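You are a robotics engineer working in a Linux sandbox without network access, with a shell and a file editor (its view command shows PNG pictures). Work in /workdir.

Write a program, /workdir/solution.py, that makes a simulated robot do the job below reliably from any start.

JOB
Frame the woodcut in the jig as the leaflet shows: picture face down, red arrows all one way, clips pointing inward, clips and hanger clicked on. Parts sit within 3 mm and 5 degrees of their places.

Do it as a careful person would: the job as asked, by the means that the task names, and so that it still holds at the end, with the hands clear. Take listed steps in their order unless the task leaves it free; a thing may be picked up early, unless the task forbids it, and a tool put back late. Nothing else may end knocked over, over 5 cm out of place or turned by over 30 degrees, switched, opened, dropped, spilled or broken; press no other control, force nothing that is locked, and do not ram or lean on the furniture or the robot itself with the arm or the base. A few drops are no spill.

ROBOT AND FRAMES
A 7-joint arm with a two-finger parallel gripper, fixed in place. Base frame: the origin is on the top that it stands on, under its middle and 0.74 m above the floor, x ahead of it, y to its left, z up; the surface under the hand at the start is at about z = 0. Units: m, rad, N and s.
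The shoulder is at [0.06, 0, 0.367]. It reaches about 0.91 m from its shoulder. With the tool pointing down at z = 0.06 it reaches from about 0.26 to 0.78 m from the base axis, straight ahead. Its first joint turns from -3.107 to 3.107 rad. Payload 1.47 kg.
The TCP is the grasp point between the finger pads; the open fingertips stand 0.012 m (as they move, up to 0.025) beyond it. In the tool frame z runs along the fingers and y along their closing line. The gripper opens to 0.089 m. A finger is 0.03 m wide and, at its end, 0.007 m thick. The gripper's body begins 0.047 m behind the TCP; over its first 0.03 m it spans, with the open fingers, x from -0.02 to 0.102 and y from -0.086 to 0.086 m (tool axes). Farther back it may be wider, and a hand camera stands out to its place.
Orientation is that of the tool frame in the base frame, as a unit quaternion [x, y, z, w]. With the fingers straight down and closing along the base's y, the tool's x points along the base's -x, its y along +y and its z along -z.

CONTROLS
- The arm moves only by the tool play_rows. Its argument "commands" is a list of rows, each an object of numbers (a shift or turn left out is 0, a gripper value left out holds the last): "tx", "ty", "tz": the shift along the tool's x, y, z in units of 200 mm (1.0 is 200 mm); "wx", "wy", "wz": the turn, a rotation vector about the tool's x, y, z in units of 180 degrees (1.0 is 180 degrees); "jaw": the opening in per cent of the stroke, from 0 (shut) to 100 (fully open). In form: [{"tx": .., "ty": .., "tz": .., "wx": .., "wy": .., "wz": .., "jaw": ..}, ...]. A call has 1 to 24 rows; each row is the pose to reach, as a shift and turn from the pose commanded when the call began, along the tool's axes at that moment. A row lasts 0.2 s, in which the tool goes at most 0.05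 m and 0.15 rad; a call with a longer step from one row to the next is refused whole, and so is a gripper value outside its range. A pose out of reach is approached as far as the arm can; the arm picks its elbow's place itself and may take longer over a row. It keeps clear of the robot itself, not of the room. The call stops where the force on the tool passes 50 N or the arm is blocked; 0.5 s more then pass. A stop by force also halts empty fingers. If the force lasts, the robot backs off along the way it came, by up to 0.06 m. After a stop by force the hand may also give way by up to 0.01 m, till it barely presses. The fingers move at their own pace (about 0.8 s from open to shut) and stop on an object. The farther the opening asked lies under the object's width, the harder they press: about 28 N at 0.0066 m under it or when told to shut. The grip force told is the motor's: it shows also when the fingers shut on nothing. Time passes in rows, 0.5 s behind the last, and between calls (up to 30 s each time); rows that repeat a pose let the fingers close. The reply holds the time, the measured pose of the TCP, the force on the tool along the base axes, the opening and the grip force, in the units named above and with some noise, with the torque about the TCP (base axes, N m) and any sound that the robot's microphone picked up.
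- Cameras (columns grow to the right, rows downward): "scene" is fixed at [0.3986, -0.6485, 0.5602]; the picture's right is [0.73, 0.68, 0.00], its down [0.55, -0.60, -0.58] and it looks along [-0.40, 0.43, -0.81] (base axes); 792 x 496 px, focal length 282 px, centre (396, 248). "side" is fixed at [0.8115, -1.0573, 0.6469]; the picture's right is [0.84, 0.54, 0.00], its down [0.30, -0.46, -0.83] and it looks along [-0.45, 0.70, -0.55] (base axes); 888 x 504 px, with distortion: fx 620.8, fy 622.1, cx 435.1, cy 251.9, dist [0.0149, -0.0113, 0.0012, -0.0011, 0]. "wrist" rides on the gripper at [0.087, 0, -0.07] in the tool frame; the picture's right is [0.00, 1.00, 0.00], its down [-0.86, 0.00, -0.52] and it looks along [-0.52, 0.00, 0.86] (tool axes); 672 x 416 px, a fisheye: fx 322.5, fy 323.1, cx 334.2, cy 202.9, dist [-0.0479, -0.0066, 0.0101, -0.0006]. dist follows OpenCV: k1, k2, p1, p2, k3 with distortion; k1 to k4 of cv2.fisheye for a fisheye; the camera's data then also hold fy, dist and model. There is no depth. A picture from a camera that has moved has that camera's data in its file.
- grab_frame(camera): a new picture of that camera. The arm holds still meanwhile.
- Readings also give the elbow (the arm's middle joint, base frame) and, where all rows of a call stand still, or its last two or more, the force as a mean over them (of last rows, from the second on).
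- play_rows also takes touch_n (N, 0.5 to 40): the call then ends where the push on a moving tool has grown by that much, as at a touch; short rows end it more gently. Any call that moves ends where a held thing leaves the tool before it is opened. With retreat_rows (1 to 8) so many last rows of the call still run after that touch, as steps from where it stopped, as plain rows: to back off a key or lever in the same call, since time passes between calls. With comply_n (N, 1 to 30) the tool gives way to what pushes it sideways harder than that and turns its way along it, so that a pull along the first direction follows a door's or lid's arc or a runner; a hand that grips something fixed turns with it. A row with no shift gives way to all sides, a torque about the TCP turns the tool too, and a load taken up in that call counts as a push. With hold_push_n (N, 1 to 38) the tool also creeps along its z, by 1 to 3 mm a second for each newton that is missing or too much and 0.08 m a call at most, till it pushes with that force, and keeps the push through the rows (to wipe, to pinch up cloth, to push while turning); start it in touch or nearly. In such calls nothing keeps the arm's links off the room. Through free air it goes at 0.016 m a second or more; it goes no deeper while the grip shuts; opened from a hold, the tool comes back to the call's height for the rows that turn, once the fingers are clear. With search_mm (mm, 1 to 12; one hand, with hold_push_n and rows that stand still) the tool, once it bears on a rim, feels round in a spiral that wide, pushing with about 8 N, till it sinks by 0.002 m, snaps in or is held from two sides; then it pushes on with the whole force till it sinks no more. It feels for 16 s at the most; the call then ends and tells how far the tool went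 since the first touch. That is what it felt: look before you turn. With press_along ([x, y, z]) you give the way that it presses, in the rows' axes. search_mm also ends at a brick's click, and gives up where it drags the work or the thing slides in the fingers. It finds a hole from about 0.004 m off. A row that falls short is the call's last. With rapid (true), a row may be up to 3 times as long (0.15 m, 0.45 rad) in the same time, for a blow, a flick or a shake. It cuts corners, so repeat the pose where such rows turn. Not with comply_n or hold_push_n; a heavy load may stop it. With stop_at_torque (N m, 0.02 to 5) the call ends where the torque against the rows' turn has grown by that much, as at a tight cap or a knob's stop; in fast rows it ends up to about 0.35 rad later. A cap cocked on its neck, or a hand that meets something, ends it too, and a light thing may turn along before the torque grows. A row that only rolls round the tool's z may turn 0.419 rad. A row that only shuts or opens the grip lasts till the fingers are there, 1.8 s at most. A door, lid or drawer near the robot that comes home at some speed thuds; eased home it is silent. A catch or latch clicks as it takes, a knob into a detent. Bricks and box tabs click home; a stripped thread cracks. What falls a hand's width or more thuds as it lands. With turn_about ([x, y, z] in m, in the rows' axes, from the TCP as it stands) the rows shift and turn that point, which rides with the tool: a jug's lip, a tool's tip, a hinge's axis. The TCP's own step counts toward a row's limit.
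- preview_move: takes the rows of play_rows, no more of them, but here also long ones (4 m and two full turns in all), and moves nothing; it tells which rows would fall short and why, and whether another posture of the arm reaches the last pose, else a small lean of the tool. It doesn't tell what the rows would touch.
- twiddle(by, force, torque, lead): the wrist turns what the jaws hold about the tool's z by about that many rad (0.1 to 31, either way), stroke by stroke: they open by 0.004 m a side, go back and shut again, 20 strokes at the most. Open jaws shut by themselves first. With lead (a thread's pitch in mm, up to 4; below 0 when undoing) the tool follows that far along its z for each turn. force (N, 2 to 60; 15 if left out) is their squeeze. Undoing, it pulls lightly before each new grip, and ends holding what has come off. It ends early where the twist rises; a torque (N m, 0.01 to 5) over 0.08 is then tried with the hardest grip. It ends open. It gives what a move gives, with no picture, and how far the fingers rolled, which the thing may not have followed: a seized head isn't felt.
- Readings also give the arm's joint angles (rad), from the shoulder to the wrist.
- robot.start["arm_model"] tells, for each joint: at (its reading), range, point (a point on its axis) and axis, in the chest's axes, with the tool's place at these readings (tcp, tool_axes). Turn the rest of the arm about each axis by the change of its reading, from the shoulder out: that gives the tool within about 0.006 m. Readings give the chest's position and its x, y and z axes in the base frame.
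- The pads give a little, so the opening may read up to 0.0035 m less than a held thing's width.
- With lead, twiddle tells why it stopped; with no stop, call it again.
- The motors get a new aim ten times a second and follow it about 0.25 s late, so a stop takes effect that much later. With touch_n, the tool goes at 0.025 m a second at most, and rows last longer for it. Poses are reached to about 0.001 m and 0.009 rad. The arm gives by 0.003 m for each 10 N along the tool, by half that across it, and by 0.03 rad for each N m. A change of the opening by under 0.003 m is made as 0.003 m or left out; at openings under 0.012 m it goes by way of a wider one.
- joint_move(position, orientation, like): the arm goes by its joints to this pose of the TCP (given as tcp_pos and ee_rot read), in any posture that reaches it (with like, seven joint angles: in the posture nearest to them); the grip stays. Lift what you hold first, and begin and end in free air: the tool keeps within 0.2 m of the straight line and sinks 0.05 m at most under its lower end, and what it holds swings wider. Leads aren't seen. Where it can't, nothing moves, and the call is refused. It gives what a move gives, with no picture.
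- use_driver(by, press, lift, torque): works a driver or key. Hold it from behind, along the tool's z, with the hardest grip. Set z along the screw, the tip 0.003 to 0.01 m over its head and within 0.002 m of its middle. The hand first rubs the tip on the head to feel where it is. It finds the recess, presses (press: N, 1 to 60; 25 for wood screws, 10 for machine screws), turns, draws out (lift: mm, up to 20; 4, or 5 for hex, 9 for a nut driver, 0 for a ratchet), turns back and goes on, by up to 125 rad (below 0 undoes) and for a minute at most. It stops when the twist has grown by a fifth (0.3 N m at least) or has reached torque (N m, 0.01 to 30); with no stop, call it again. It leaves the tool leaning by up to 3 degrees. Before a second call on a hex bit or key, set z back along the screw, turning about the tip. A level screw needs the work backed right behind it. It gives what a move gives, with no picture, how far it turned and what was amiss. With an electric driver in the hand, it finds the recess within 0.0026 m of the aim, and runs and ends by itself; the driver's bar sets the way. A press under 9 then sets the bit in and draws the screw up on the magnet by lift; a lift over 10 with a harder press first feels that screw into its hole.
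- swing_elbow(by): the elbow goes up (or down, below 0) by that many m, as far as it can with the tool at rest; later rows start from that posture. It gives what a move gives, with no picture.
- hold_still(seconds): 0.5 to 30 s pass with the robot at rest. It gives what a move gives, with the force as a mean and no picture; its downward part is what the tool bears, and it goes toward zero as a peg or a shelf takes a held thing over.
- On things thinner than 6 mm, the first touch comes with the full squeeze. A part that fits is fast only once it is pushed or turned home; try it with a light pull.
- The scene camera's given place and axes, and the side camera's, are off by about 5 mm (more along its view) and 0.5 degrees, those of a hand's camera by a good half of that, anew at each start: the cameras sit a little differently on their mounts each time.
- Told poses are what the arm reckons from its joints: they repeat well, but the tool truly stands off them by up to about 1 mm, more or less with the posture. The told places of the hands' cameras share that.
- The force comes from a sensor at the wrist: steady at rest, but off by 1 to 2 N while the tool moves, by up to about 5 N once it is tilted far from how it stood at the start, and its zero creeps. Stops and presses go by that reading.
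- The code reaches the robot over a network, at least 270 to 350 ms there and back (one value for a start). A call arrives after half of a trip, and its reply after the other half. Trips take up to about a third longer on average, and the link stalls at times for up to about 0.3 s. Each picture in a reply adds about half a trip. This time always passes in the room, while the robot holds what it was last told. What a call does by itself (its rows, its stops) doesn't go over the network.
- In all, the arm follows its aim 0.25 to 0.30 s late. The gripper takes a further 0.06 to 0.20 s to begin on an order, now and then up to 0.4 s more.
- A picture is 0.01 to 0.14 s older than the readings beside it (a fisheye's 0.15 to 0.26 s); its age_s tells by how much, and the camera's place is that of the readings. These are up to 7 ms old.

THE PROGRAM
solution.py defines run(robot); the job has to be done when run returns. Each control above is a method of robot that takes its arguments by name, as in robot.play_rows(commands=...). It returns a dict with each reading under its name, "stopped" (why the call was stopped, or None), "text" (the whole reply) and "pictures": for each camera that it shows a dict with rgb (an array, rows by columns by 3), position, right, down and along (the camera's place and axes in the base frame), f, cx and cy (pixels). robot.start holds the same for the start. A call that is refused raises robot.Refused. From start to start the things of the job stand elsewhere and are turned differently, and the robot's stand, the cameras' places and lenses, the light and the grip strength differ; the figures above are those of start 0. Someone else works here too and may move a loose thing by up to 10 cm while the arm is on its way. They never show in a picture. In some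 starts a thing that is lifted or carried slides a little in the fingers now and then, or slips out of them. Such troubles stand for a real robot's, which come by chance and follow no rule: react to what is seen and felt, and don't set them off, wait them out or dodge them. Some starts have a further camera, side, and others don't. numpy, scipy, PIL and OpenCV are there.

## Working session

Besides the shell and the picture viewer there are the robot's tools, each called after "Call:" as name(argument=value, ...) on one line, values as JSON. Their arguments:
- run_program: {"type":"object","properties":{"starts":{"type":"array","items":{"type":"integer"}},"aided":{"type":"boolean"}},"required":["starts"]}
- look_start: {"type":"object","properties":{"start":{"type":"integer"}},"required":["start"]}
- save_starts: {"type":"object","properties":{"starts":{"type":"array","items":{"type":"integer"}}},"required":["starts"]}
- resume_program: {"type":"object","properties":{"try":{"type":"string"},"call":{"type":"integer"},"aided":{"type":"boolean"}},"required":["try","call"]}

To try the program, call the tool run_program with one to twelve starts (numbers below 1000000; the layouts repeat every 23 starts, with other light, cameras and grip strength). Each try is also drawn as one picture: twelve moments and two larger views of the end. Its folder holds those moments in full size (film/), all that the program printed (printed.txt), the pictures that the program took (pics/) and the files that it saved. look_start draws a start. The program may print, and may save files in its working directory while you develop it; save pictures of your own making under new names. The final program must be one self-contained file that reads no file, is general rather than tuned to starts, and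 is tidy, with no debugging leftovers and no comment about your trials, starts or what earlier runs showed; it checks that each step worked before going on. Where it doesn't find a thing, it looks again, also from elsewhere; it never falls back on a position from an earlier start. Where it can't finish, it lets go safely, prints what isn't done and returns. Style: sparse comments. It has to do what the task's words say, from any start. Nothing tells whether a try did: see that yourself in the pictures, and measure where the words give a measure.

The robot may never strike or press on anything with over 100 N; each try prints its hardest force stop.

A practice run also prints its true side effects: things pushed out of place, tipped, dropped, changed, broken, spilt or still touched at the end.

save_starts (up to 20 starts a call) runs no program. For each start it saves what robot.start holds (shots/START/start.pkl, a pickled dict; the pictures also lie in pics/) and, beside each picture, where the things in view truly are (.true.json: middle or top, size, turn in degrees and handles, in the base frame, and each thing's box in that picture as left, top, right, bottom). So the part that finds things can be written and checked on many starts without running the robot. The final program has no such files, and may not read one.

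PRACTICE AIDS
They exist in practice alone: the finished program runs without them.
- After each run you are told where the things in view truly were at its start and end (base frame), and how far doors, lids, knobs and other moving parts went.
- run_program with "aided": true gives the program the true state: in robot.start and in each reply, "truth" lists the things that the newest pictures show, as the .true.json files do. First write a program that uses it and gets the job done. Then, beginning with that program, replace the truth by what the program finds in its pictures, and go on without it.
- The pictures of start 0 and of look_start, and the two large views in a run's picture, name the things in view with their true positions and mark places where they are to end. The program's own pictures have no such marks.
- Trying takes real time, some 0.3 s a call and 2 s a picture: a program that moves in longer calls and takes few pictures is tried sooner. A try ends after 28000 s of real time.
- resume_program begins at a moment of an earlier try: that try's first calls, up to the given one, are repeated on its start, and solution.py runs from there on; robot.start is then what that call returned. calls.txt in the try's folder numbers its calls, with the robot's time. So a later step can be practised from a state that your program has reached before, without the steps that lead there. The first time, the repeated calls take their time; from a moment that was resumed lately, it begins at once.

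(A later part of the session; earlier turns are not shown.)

View /workdir/v/side0.png

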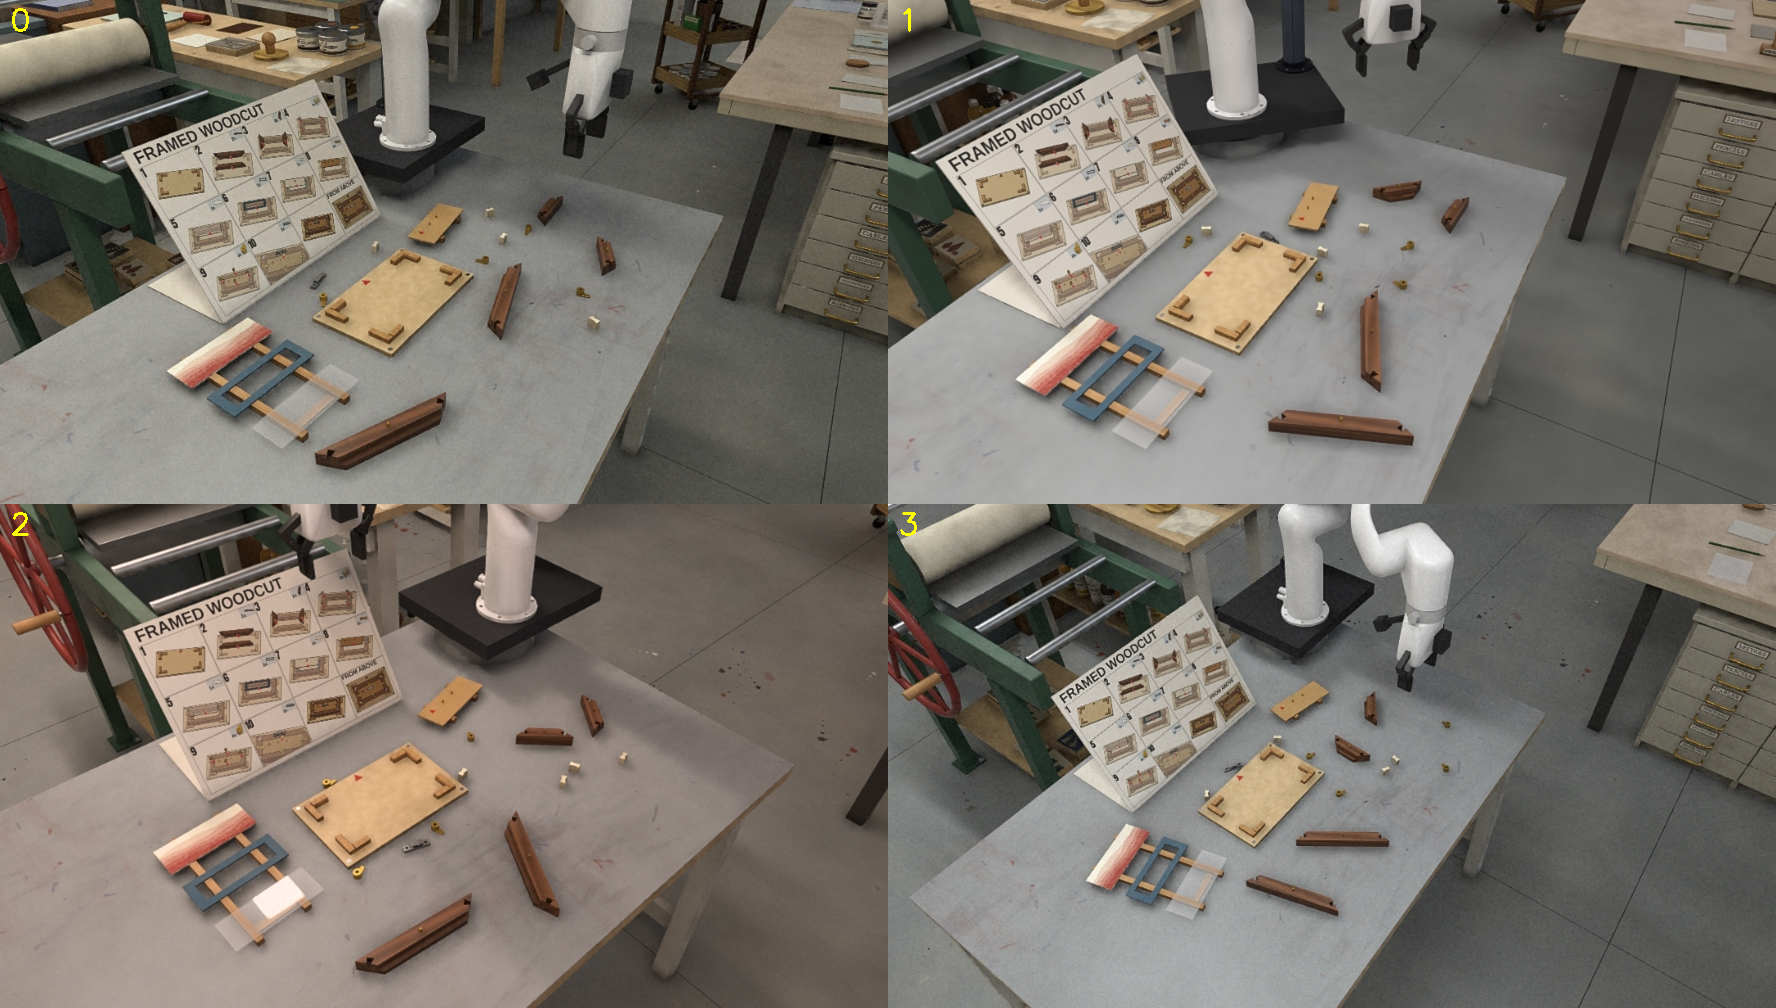

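View /workdir/v/side1.png

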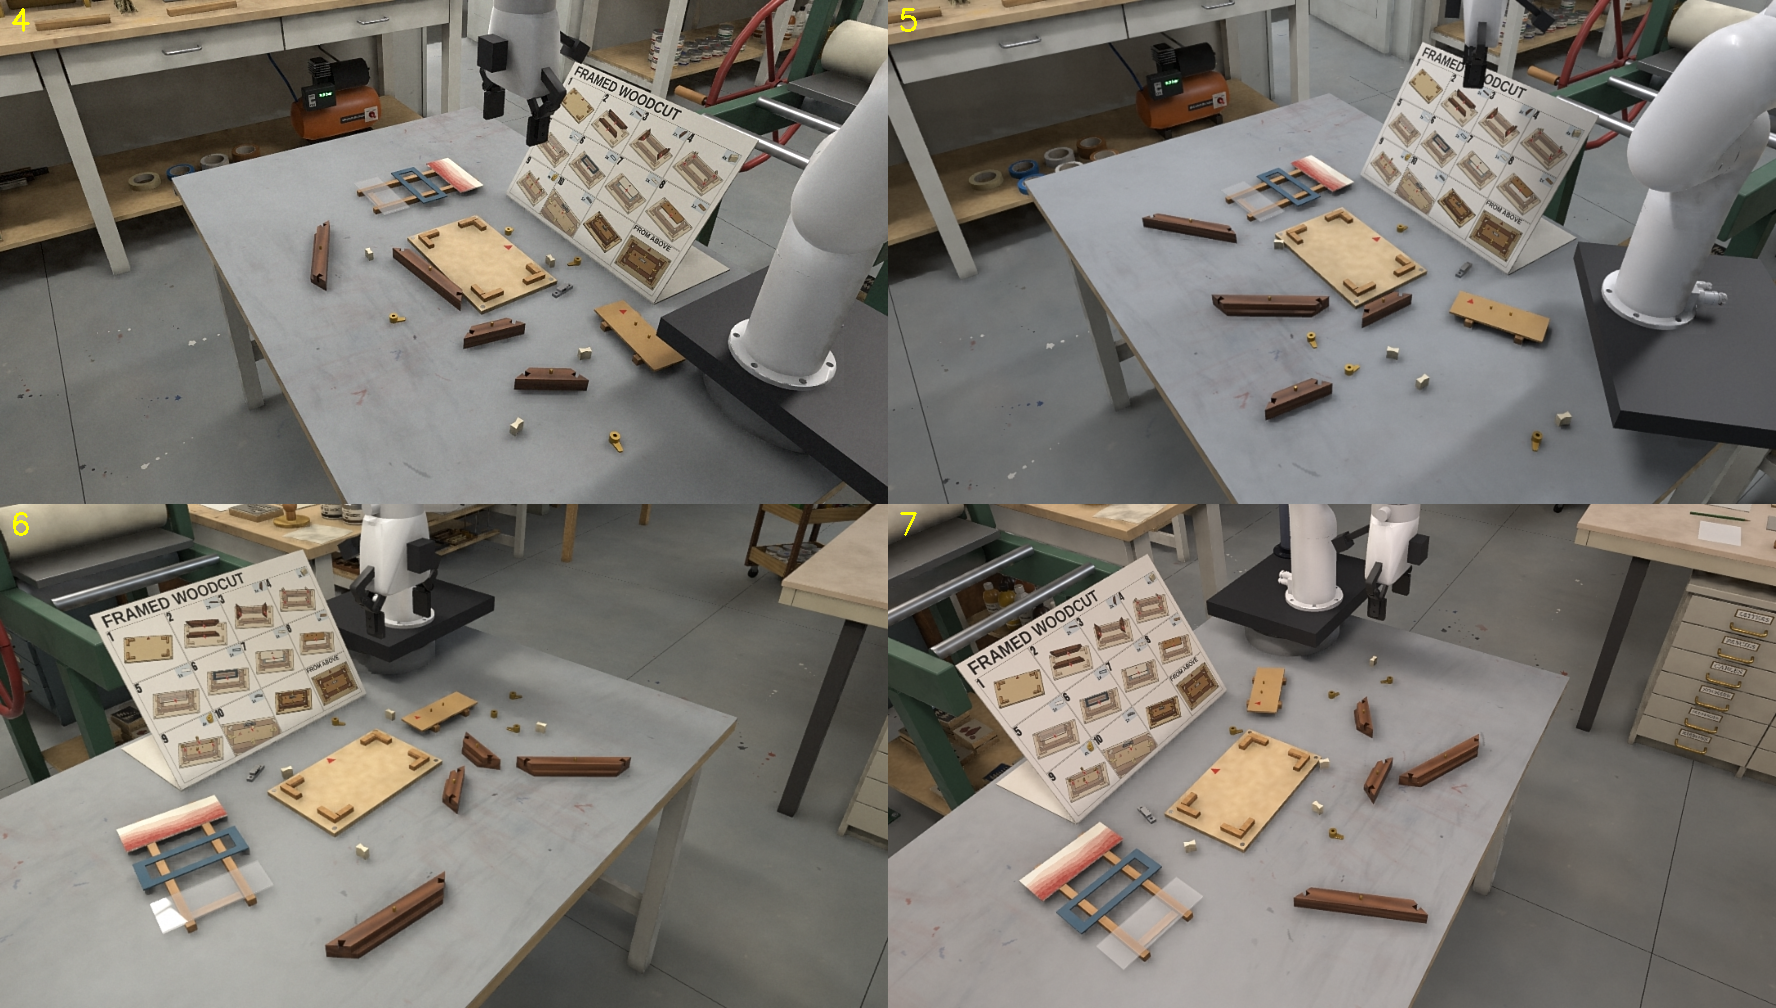

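View /workdir/v/side2.png

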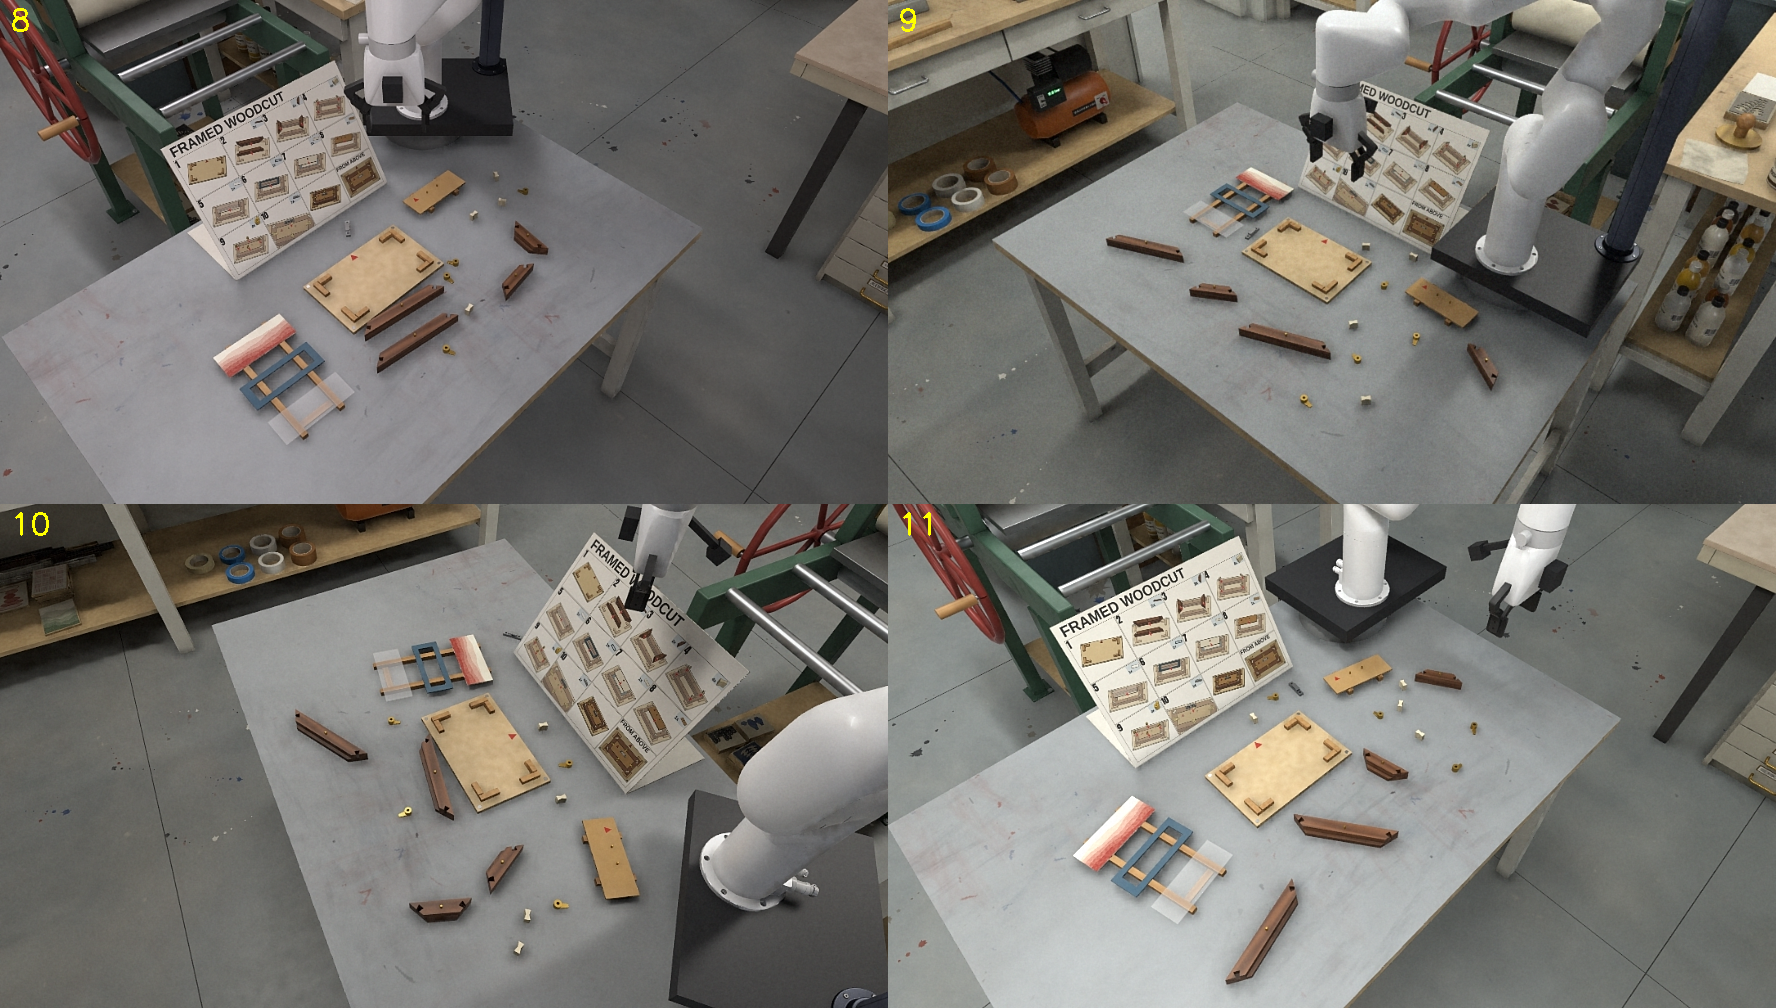

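Call:
save_starts(starts=[20,21,22,23,24,25])

```text
shots/20: start.pkl, pics/000_scene.true.json, pics/000_wrist.true.json, pics/000_side.true.json
shots/21: start.pkl, pics/000_scene.true.json, pics/000_wrist.true.json, pics/000_side.true.json
shots/22: start.pkl, pics/000_scene.true.json, pics/000_wrist.true.json, pics/000_side.true.json
shots/23: start.pkl, pics/000_scene.true.json, pics/000_wrist.true.json, pics/000_side.true.json
shots/24: start.pkl, pics/000_scene.true.json, pics/000_wrist.true.json, pics/000_side.true.json
shots/25: start.pkl, pics/000_scene.true.json, pics/000_wrist.true.json, pics/000_side.true.json
```

```bash
cd /workdir; python3 -c "
import cv2, numpy as np
for g in range(5,6):
    ims=[]
    for s in range(g*4,g*4+4):
        a=cv2.imread(f'shots/{s}/pics/000_side.png'); 
        cv2.putText(a,str(s),(10,30),0,1,(0,255,255),2)
        ims.append(cv2.resize(a,(888,504)))
    cv2.imwrite(f'v/side{g}.png',np.vstack([np.hstack(ims[:2]),np.hstack(ims[2:])]))
"
python3 - <<'E'
import json,numpy as np
for s in range(26):
    T={}
    for c in ['scene','side','wrist']:
        for t in json.load(open(f'shots/{s}/pics/000_{c}.true.json'))['things']:
            T[(t['name'],tuple(t['centre']))]=t
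    print('---',s,len(T))
    print('; '.join(f"{k[0].replace('frame ','').replace('dovetail ','')} {k[1][0]:.2f},{k[1][1]:.2f} r{np.hypot(*k[1][:2]):.2f} y{t['yaw']:.0f}"+(f" T{t['tilt']}" if t['tilt'] else '') for k,t in T.items()))
E
```

```text
--- 0 16
long rail 0.46,-0.29 r0.54 y107; long rail 0.47,-0.63 r0.78 y-115; short rail 0.56,-0.07 r0.57 y-64; short rail 0.40,0.03 r0.40 y93; key 0.30,-0.04 r0.30 y-119; key 0.18,-0.28 r0.33 y110; key 0.61,-0.27 r0.67 y162; key 0.37,-0.12 r0.39 y93; acrylic pane 0.34,-0.65 r0.74 y87; window mount 0.26,-0.65 r0.69 y87; woodcut card 0.17,-0.64 r0.66 y87; backing board 0.23,-0.15 r0.27 y98; clip 0.39,-0.06 r0.40 y-169; clip 0.56,-0.20 r0.60 y-88; clip 0.20,-0.46 r0.50 y-141; clip 0.37,-0.20 r0.42 y107
--- 1 16
long rail 0.69,0.07 r0.69 y161; long rail 0.83,-0.02 r0.83 y66; short rail 0.34,0.27 r0.43 y-91; short rail 0.43,0.34 r0.55 y134; key 0.61,0.02 r0.61 y150; key 0.35,-0.12 r0.37 y-105; key 0.43,0.16 r0.46 y61; key 0.47,0.07 r0.48 y-139; acrylic pane 0.72,-0.24 r0.76 y134; window mount 0.66,-0.30 r0.72 y134; woodcut card 0.59,-0.37 r0.70 y134; backing board 0.34,0.09 r0.35 y147; clip 0.52,0.04 r0.53 y68; clip 0.50,0.22 r0.54 y-176; clip 0.37,-0.16 r0.40 y-128; clip 0.58,0.17 r0.61 y124
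--- 2 16
long rail 0.50,-0.39 r0.64 y153; long rail 0.50,-0.60 r0.78 y-96; short rail 0.34,-0.04 r0.35 y-37; short rail 0.32,-0.16 r0.36 y46; key 0.30,-0.34 r0.45 y-75; key 0.46,-0.10 r0.47 y105; key 0.41,-0.18 r0.45 y-156; key 0.42,-0.22 r0.48 y120; acrylic pane 0.32,-0.73 r0.80 y93; window mount 0.23,-0.74 r0.77 y93; woodcut card 0.14,-0.74 r0.75 y93; backing board 0.13,-0.22 r0.26 y106; clip 0.34,-0.59 r0.69 y26; clip 0.36,-0.45 r0.57 y-80; clip 0.16,-0.52 r0.54 y3; clip 0.23,-0.26 r0.34 y60
--- 3 16
long rail 0.52,-0.48 r0.71 y35; long rail 0.51,-0.64 r0.82 y16; short rail 0.39,-0.27 r0.47 y177; short rail 0.35,-0.12 r0.37 y126; key 0.23,-0.34 r0.41 y35; key 0.21,-0.56 r0.60 y-50; key 0.49,-0.23 r0.54 y168; key 0.49,-0.27 r0.56 y65; acrylic pane 0.35,-0.74 r0.82 y105; window mount 0.26,-0.76 r0.81 y105; woodcut card 0.17,-0.79 r0.80 y105; backing board 0.20,-0.21 r0.28 y80; clip 0.53,-0.05 r0.53 y69; clip 0.59,-0.18 r0.62 y54; clip 0.44,-0.38 r0.58 y-19; clip 0.32,-0.33 r0.46 y-12
--- 4 16
long rail 0.30,-0.48 r0.57 y97; long rail 0.44,-0.64 r0.78 y-115; short rail 0.29,-0.31 r0.43 y168; short rail 0.28,-0.18 r0.33 y148; key 0.37,-0.59 r0.70 y-94; key 0.37,-0.14 r0.40 y-162; key 0.20,-0.20 r0.28 y158; key 0.10,-0.41 r0.42 y-99; acrylic pane 0.25,-0.77 r0.81 y89; window mount 0.16,-0.77 r0.78 y89; woodcut card 0.07,-0.76 r0.77 y89; backing board 0.10,-0.18 r0.21 y83; clip 0.40,-0.41 r0.58 y67; clip 0.09,-0.53 r0.54 y115; clip 0.06,-0.39 r0.39 y-102; clip 0.27,-0.05 r0.28 y-14
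--- 5 16
long rail 0.62,0.01 r0.62 y8; long rail 0.82,-0.19 r0.84 y174; short rail 0.55,0.18 r0.57 y-143; short rail 0.44,-0.02 r0.44 y-136; key 0.65,-0.16 r0.67 y-176; key 0.42,0.08 r0.42 y175; key 0.37,0.13 r0.39 y47; key 0.18,0.16 r0.24 y-153; acrylic pane 0.73,-0.29 r0.79 y138; window mount 0.67,-0.36 r0.76 y138; woodcut card 0.61,-0.43 r0.75 y138; backing board 0.25,-0.03 r0.26 y162; clip 0.47,0.12 r0.49 y137; clip 0.42,-0.26 r0.50 y138; clip 0.54,0.07 r0.55 y30; clip 0.22,0.20 r0.30 y-11
--- 6 16
long rail 0.56,-0.13 r0.58 y-140; long rail 0.56,-0.57 r0.80 y-99; short rail 0.45,-0.31 r0.54 y122; short rail 0.41,-0.20 r0.46 y163; key 0.44,-0.51 r0.67 y3; key 0.20,-0.45 r0.50 y69; key 0.45,-0.06 r0.45 y-167; key 0.21,-0.20 r0.29 y-180; acrylic pane 0.35,-0.70 r0.78 y75; window mount 0.27,-0.67 r0.72 y75; woodcut card 0.18,-0.65 r0.67 y75; backing board 0.28,-0.14 r0.31 y85; clip 0.41,-0.09 r0.42 y106; clip 0.35,-0.06 r0.35 y35; clip 0.34,0.02 r0.34 y-42; clip 0.15,-0.28 r0.32 y-59
--- 7 16
long rail 0.48,-0.26 r0.55 y-115; long rail 0.49,-0.60 r0.78 y21; short rail 0.39,-0.36 r0.53 y97; short rail 0.29,-0.22 r0.37 y123; key 0.23,-0.04 r0.23 y-90; key 0.20,-0.64 r0.67 y-135; key 0.34,-0.47 r0.58 y-15; key 0.29,-0.37 r0.47 y-138; acrylic pane 0.24,-0.78 r0.81 y82; window mount 0.15,-0.77 r0.78 y82; woodcut card 0.06,-0.75 r0.75 y82; backing board 0.08,-0.24 r0.25 y116; clip 0.21,-0.17 r0.27 y-26; clip 0.39,-0.50 r0.64 y-82; clip 0.10,-0.37 r0.38 y-47; clip 0.28,-0.08 r0.29 y123
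--- 8 16
long rail 0.60,-0.03 r0.61 y128; long rail 0.68,-0.01 r0.68 y128; short rail 0.53,0.20 r0.56 y143; short rail 0.42,0.23 r0.48 y-142; key 0.34,0.12 r0.37 y134; key 0.61,0.10 r0.61 y149; key 0.21,0.18 r0.28 y11; key 0.30,0.19 r0.35 y-104; acrylic pane 0.82,-0.18 r0.84 y133; window mount 0.76,-0.24 r0.80 y133; woodcut card 0.69,-0.31 r0.76 y133; backing board 0.27,0.03 r0.27 y135; clip 0.26,0.24 r0.35 y155; clip 0.70,0.06 r0.70 y-26; clip 0.48,0.07 r0.48 y162; clip 0.52,0.06 r0.53 y-44
--- 9 16
long rail 0.46,-0.25 r0.53 y110; long rail 0.46,-0.68 r0.82 y112; short rail 0.46,-0.46 r0.65 y119; short rail 0.27,0.09 r0.28 y56; key 0.14,-0.30 r0.33 y125; key 0.10,-0.19 r0.22 y94; key 0.48,-0.04 r0.48 y-46; key 0.34,-0.17 r0.39 y-37; acrylic pane 0.29,-0.64 r0.70 y90; window mount 0.20,-0.64 r0.67 y90; woodcut card 0.11,-0.64 r0.65 y90; backing board 0.18,-0.07 r0.19 y86; clip 0.21,-0.19 r0.28 y100; clip 0.41,-0.12 r0.42 y156; clip 0.29,-0.06 r0.30 y-69; clip 0.55,-0.13 r0.56 y-7
--- 10 16
long rail 0.59,-0.06 r0.59 y-57; long rail 0.82,-0.08 r0.83 y-16; short rail 0.42,0.07 r0.42 y-107; short rail 0.49,0.18 r0.52 y24; key 0.34,-0.10 r0.36 y34; key 0.35,0.14 r0.38 y100; key 0.35,0.20 r0.40 y-101; key 0.42,-0.25 r0.49 y31; acrylic pane 0.76,-0.29 r0.81 y124; window mount 0.69,-0.34 r0.76 y124; woodcut card 0.61,-0.39 r0.72 y124; backing board 0.24,-0.01 r0.24 y116; clip 0.71,-0.17 r0.73 y106; clip 0.61,0.03 r0.61 y-49; clip 0.30,0.10 r0.32 y106; clip 0.35,-0.18 r0.40 y-72
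--- 11 16
long rail 0.45,-0.45 r0.64 y-145; long rail 0.50,-0.67 r0.84 y-74; short rail 0.40,-0.29 r0.50 y-169; short rail 0.32,-0.01 r0.32 y31; key 0.40,-0.17 r0.43 y-176; key 0.12,-0.39 r0.41 y-9; key 0.31,-0.14 r0.34 y-58; key 0.28,-0.09 r0.29 y158; acrylic pane 0.34,-0.70 r0.78 y104; window mount 0.25,-0.72 r0.77 y104; woodcut card 0.16,-0.75 r0.77 y104; backing board 0.18,-0.14 r0.23 y78; clip 0.10,-0.32 r0.33 y132; clip 0.29,-0.19 r0.35 y90; clip 0.46,-0.07 r0.47 y-137; clip 0.50,-0.18 r0.53 y-5
--- 12 16
long rail 0.49,-0.42 r0.65 y-22; long rail 0.49,-0.65 r0.82 y-97; short rail 0.46,-0.18 r0.49 y-23; short rail 0.56,-0.04 r0.56 y-86; key 0.51,-0.09 r0.52 y147; key 0.38,-0.19 r0.42 y-147; key 0.39,-0.32 r0.50 y-42; key 0.48,0.04 r0.48 y-171; acrylic pane 0.34,-0.62 r0.71 y92; window mount 0.25,-0.62 r0.67 y92; woodcut card 0.16,-0.62 r0.65 y92; backing board 0.17,-0.09 r0.20 y79; clip 0.41,-0.52 r0.66 y56; clip 0.39,-0.06 r0.39 y168; clip 0.40,-0.25 r0.47 y-167; clip 0.25,-0.16 r0.29 y-100
--- 13 16
long rail 0.60,-0.06 r0.60 y138; long rail 0.86,-0.15 r0.87 y168; short rail 0.62,0.06 r0.63 y86; short rail 0.56,0.24 r0.60 y15; key 0.51,0.11 r0.52 y75; key 0.40,0.10 r0.41 y-6; key 0.42,0.25 r0.49 y21; key 0.40,0.00 r0.40 y-131; acrylic pane 0.74,-0.30 r0.80 y139; window mount 0.69,-0.37 r0.78 y139; woodcut card 0.63,-0.43 r0.76 y139; backing board 0.24,-0.05 r0.25 y106; clip 0.46,-0.02 r0.46 y-158; clip 0.38,-0.03 r0.38 y73; clip 0.36,-0.11 r0.38 y-41; clip 0.27,0.16 r0.32 y168
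--- 14 16
long rail 0.60,-0.11 r0.61 y134; long rail 0.74,-0.02 r0.74 y80; short rail 0.60,0.13 r0.62 y25; short rail 0.38,0.10 r0.39 y114; key 0.20,0.11 r0.22 y132; key 0.50,0.03 r0.50 y-152; key 0.54,0.21 r0.58 y-121; key 0.38,-0.25 r0.46 y103; acrylic pane 0.70,-0.28 r0.76 y136; window mount 0.64,-0.35 r0.73 y136; woodcut card 0.58,-0.41 r0.71 y136; backing board 0.24,-0.03 r0.25 y97; clip 0.40,0.22 r0.46 y71; clip 0.61,0.05 r0.61 y99; clip 0.38,-0.01 r0.38 y137; clip 0.54,0.05 r0.54 y-142
--- 15 16
long rail 0.62,0.01 r0.62 y-36; long rail 0.85,-0.15 r0.86 y101; short rail 0.74,0.02 r0.75 y-75; short rail 0.56,0.18 r0.59 y-144; key 0.43,0.18 r0.47 y-18; key 0.38,-0.17 r0.41 y-55; key 0.20,0.21 r0.29 y-103; key 0.39,0.29 r0.49 y56; acrylic pane 0.74,-0.23 r0.77 y130; window mount 0.67,-0.29 r0.73 y130; woodcut card 0.60,-0.35 r0.69 y130; backing board 0.31,0.11 r0.33 y105; clip 0.42,-0.13 r0.44 y-140; clip 0.49,0.30 r0.57 y-131; clip 0.36,0.34 r0.49 y-152; clip 0.44,-0.19 r0.48 y11
--- 16 16
long rail 0.42,-0.45 r0.61 y-141; long rail 0.53,-0.57 r0.77 y12; short rail 0.26,-0.27 r0.37 y31; short rail 0.44,-0.02 r0.44 y-26; key 0.14,-0.12 r0.19 y110; key 0.47,-0.23 r0.53 y-167; key 0.32,-0.08 r0.33 y-42; key 0.34,-0.25 r0.43 y33; acrylic pane 0.32,-0.68 r0.75 y86; window mount 0.23,-0.67 r0.71 y86; woodcut card 0.14,-0.66 r0.68 y86; backing board 0.20,-0.12 r0.24 y88; clip 0.10,-0.54 r0.55 y84; clip 0.34,-0.14 r0.37 y-127; clip 0.44,-0.34 r0.56 y75; clip 0.39,-0.16 r0.43 y140
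--- 17 16
long rail 0.53,0.46 r0.70 y8; long rail 0.62,0.37 r0.72 y1; short rail 0.39,0.40 r0.56 y-86; short rail 0.27,0.32 r0.42 y132; key 0.10,0.33 r0.35 y-162; key 0.23,0.44 r0.50 y-163; key 0.08,0.27 r0.28 y-53; key 0.34,0.23 r0.41 y-4; acrylic pane 0.72,0.29 r0.78 y-180; window mount 0.72,0.20 r0.75 y-180; woodcut card 0.72,0.12 r0.73 y-180; backing board 0.22,0.18 r0.28 y152; clip 0.35,0.52 r0.63 y46; clip 0.14,0.45 r0.47 y-41; clip 0.16,0.36 r0.40 y53; clip 0.28,0.51 r0.58 y171
--- 18 16
long rail 0.37,-0.47 r0.60 y-122; long rail 0.38,-0.68 r0.78 y76; short rail 0.28,-0.18 r0.34 y78; short rail 0.43,-0.09 r0.44 y12; key 0.46,-0.29 r0.54 y-15; key 0.12,-0.29 r0.32 y-91; key 0.36,-0.25 r0.44 y-127; key 0.52,-0.15 r0.55 y-8; acrylic pane 0.24,-0.68 r0.72 y90; window mount 0.15,-0.68 r0.69 y90; woodcut card 0.07,-0.68 r0.68 y90; backing board 0.10,-0.19 r0.22 y65; clip 0.10,-0.55 r0.55 y-103; clip 0.41,-0.27 r0.49 y82; clip 0.19,-0.22 r0.29 y178; clip 0.40,-0.32 r0.51 y-144
--- 19 16
long rail 0.68,0.05 r0.68 y39; long rail 0.88,-0.10 r0.89 y65; short rail 0.57,0.08 r0.57 y105; short rail 0.34,0.21 r0.40 y-111; key 0.24,0.09 r0.26 y94; key 0.47,0.12 r0.48 y-95; key 0.18,0.19 r0.27 y-21; key 0.41,-0.00 r0.41 y-100; acrylic pane 0.73,-0.21 r0.76 y136; window mount 0.66,-0.27 r0.72 y136; woodcut card 0.60,-0.34 r0.69 y136; backing board 0.29,-0.02 r0.29 y119; clip 0.50,-0.25 r0.56 y33; clip 0.52,0.18 r0.55 y-141; clip 0.42,0.19 r0.46 y146; clip 0.41,-0.20 r0.45 y70
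--- 20 16
long rail 0.72,-0.02 r0.72 y-31; long rail 0.89,-0.12 r0.90 y-102; short rail 0.55,0.16 r0.57 y-139; short rail 0.42,0.21 r0.47 y-119; key 0.38,-0.09 r0.39 y98; key 0.33,0.12 r0.35 y-160; key 0.60,-0.03 r0.60 y5; key 0.53,0.22 r0.57 y-92; acrylic pane 0.70,-0.22 r0.74 y136; window mount 0.64,-0.29 r0.70 y136; woodcut card 0.58,-0.35 r0.68 y136; backing board 0.27,0.06 r0.28 y157; clip 0.37,0.09 r0.38 y135; clip 0.29,-0.08 r0.30 y-142; clip 0.65,0.09 r0.65 y147; clip 0.36,0.27 r0.45 y79
--- 21 16
long rail 0.50,-0.56 r0.75 y138; long rail 0.48,-0.71 r0.86 y174; short rail 0.40,-0.26 r0.47 y127; short rail 0.37,-0.06 r0.37 y53; key 0.29,-0.17 r0.33 y16; key 0.57,-0.28 r0.63 y-63; key 0.36,-0.37 r0.52 y139; key 0.40,-0.41 r0.57 y142; acrylic pane 0.30,-0.71 r0.77 y91; window mount 0.21,-0.71 r0.74 y91; woodcut card 0.12,-0.71 r0.72 y91; backing board 0.15,-0.20 r0.25 y66; clip 0.17,-0.32 r0.36 y-102; clip 0.59,-0.24 r0.63 y-163; clip 0.26,-0.26 r0.37 y-117; clip 0.14,-0.38 r0.40 y-134
--- 22 16
long rail 0.38,-0.43 r0.58 y104; long rail 0.53,-0.66 r0.84 y36; short rail 0.36,-0.21 r0.41 y59; short rail 0.55,-0.10 r0.56 y-68; key 0.31,-0.08 r0.32 y-114; key 0.37,-0.11 r0.39 y174; key 0.28,-0.19 r0.34 y-88; key 0.37,-0.29 r0.47 y-101; acrylic pane 0.31,-0.68 r0.75 y113; window mount 0.22,-0.72 r0.75 y113; woodcut card 0.14,-0.75 r0.77 y113; backing board 0.17,-0.14 r0.22 y114; clip 0.46,-0.56 r0.72 y159; clip 0.50,-0.23 r0.55 y-56; clip 0.50,-0.33 r0.60 y162; clip 0.15,-0.28 r0.32 y15
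--- 23 16
long rail 0.46,-0.29 r0.54 y107; long rail 0.47,-0.63 r0.78 y-115; short rail 0.56,-0.07 r0.57 y-64; short rail 0.40,0.03 r0.40 y93; key 0.30,-0.04 r0.30 y-119; key 0.18,-0.28 r0.33 y110; key 0.61,-0.27 r0.67 y162; key 0.37,-0.12 r0.39 y93; acrylic pane 0.34,-0.65 r0.74 y87; window mount 0.26,-0.65 r0.69 y87; woodcut card 0.17,-0.64 r0.66 y87; backing board 0.23,-0.15 r0.27 y98; clip 0.39,-0.06 r0.40 y-169; clip 0.56,-0.20 r0.60 y-88; clip 0.20,-0.46 r0.50 y-141; clip 0.37,-0.20 r0.42 y107
--- 24 16
long rail 0.69,0.07 r0.69 y161; long rail 0.83,-0.02 r0.83 y66; short rail 0.34,0.27 r0.43 y-91; short rail 0.43,0.34 r0.55 y134; key 0.61,0.02 r0.61 y150; key 0.35,-0.12 r0.37 y-105; key 0.43,0.16 r0.46 y61; key 0.47,0.07 r0.48 y-139; acrylic pane 0.72,-0.24 r0.76 y134; window mount 0.66,-0.30 r0.72 y134; woodcut card 0.59,-0.37 r0.70 y134; backing board 0.34,0.09 r0.35 y147; clip 0.52,0.04 r0.53 y68; clip 0.50,0.22 r0.54 y-176; clip 0.37,-0.16 r0.40 y-128; clip 0.58,0.17 r0.61 y124
--- 25 16
long rail 0.50,-0.39 r0.64 y153; long rail 0.50,-0.60 r0.78 y-96; short rail 0.34,-0.04 r0.35 y-37; short rail 0.32,-0.16 r0.36 y46; key 0.30,-0.34 r0.45 y-75; key 0.46,-0.10 r0.47 y105; key 0.41,-0.18 r0.45 y-156; key 0.42,-0.22 r0.48 y120; acrylic pane 0.32,-0.73 r0.80 y93; window mount 0.23,-0.74 r0.77 y93; woodcut card 0.14,-0.74 r0.75 y93; backing board 0.13,-0.22 r0.26 y106; clip 0.34,-0.59 r0.69 y26; clip 0.36,-0.45 r0.57 y-80; clip 0.16,-0.52 r0.54 y3; clip 0.23,-0.26 r0.34 y60
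```

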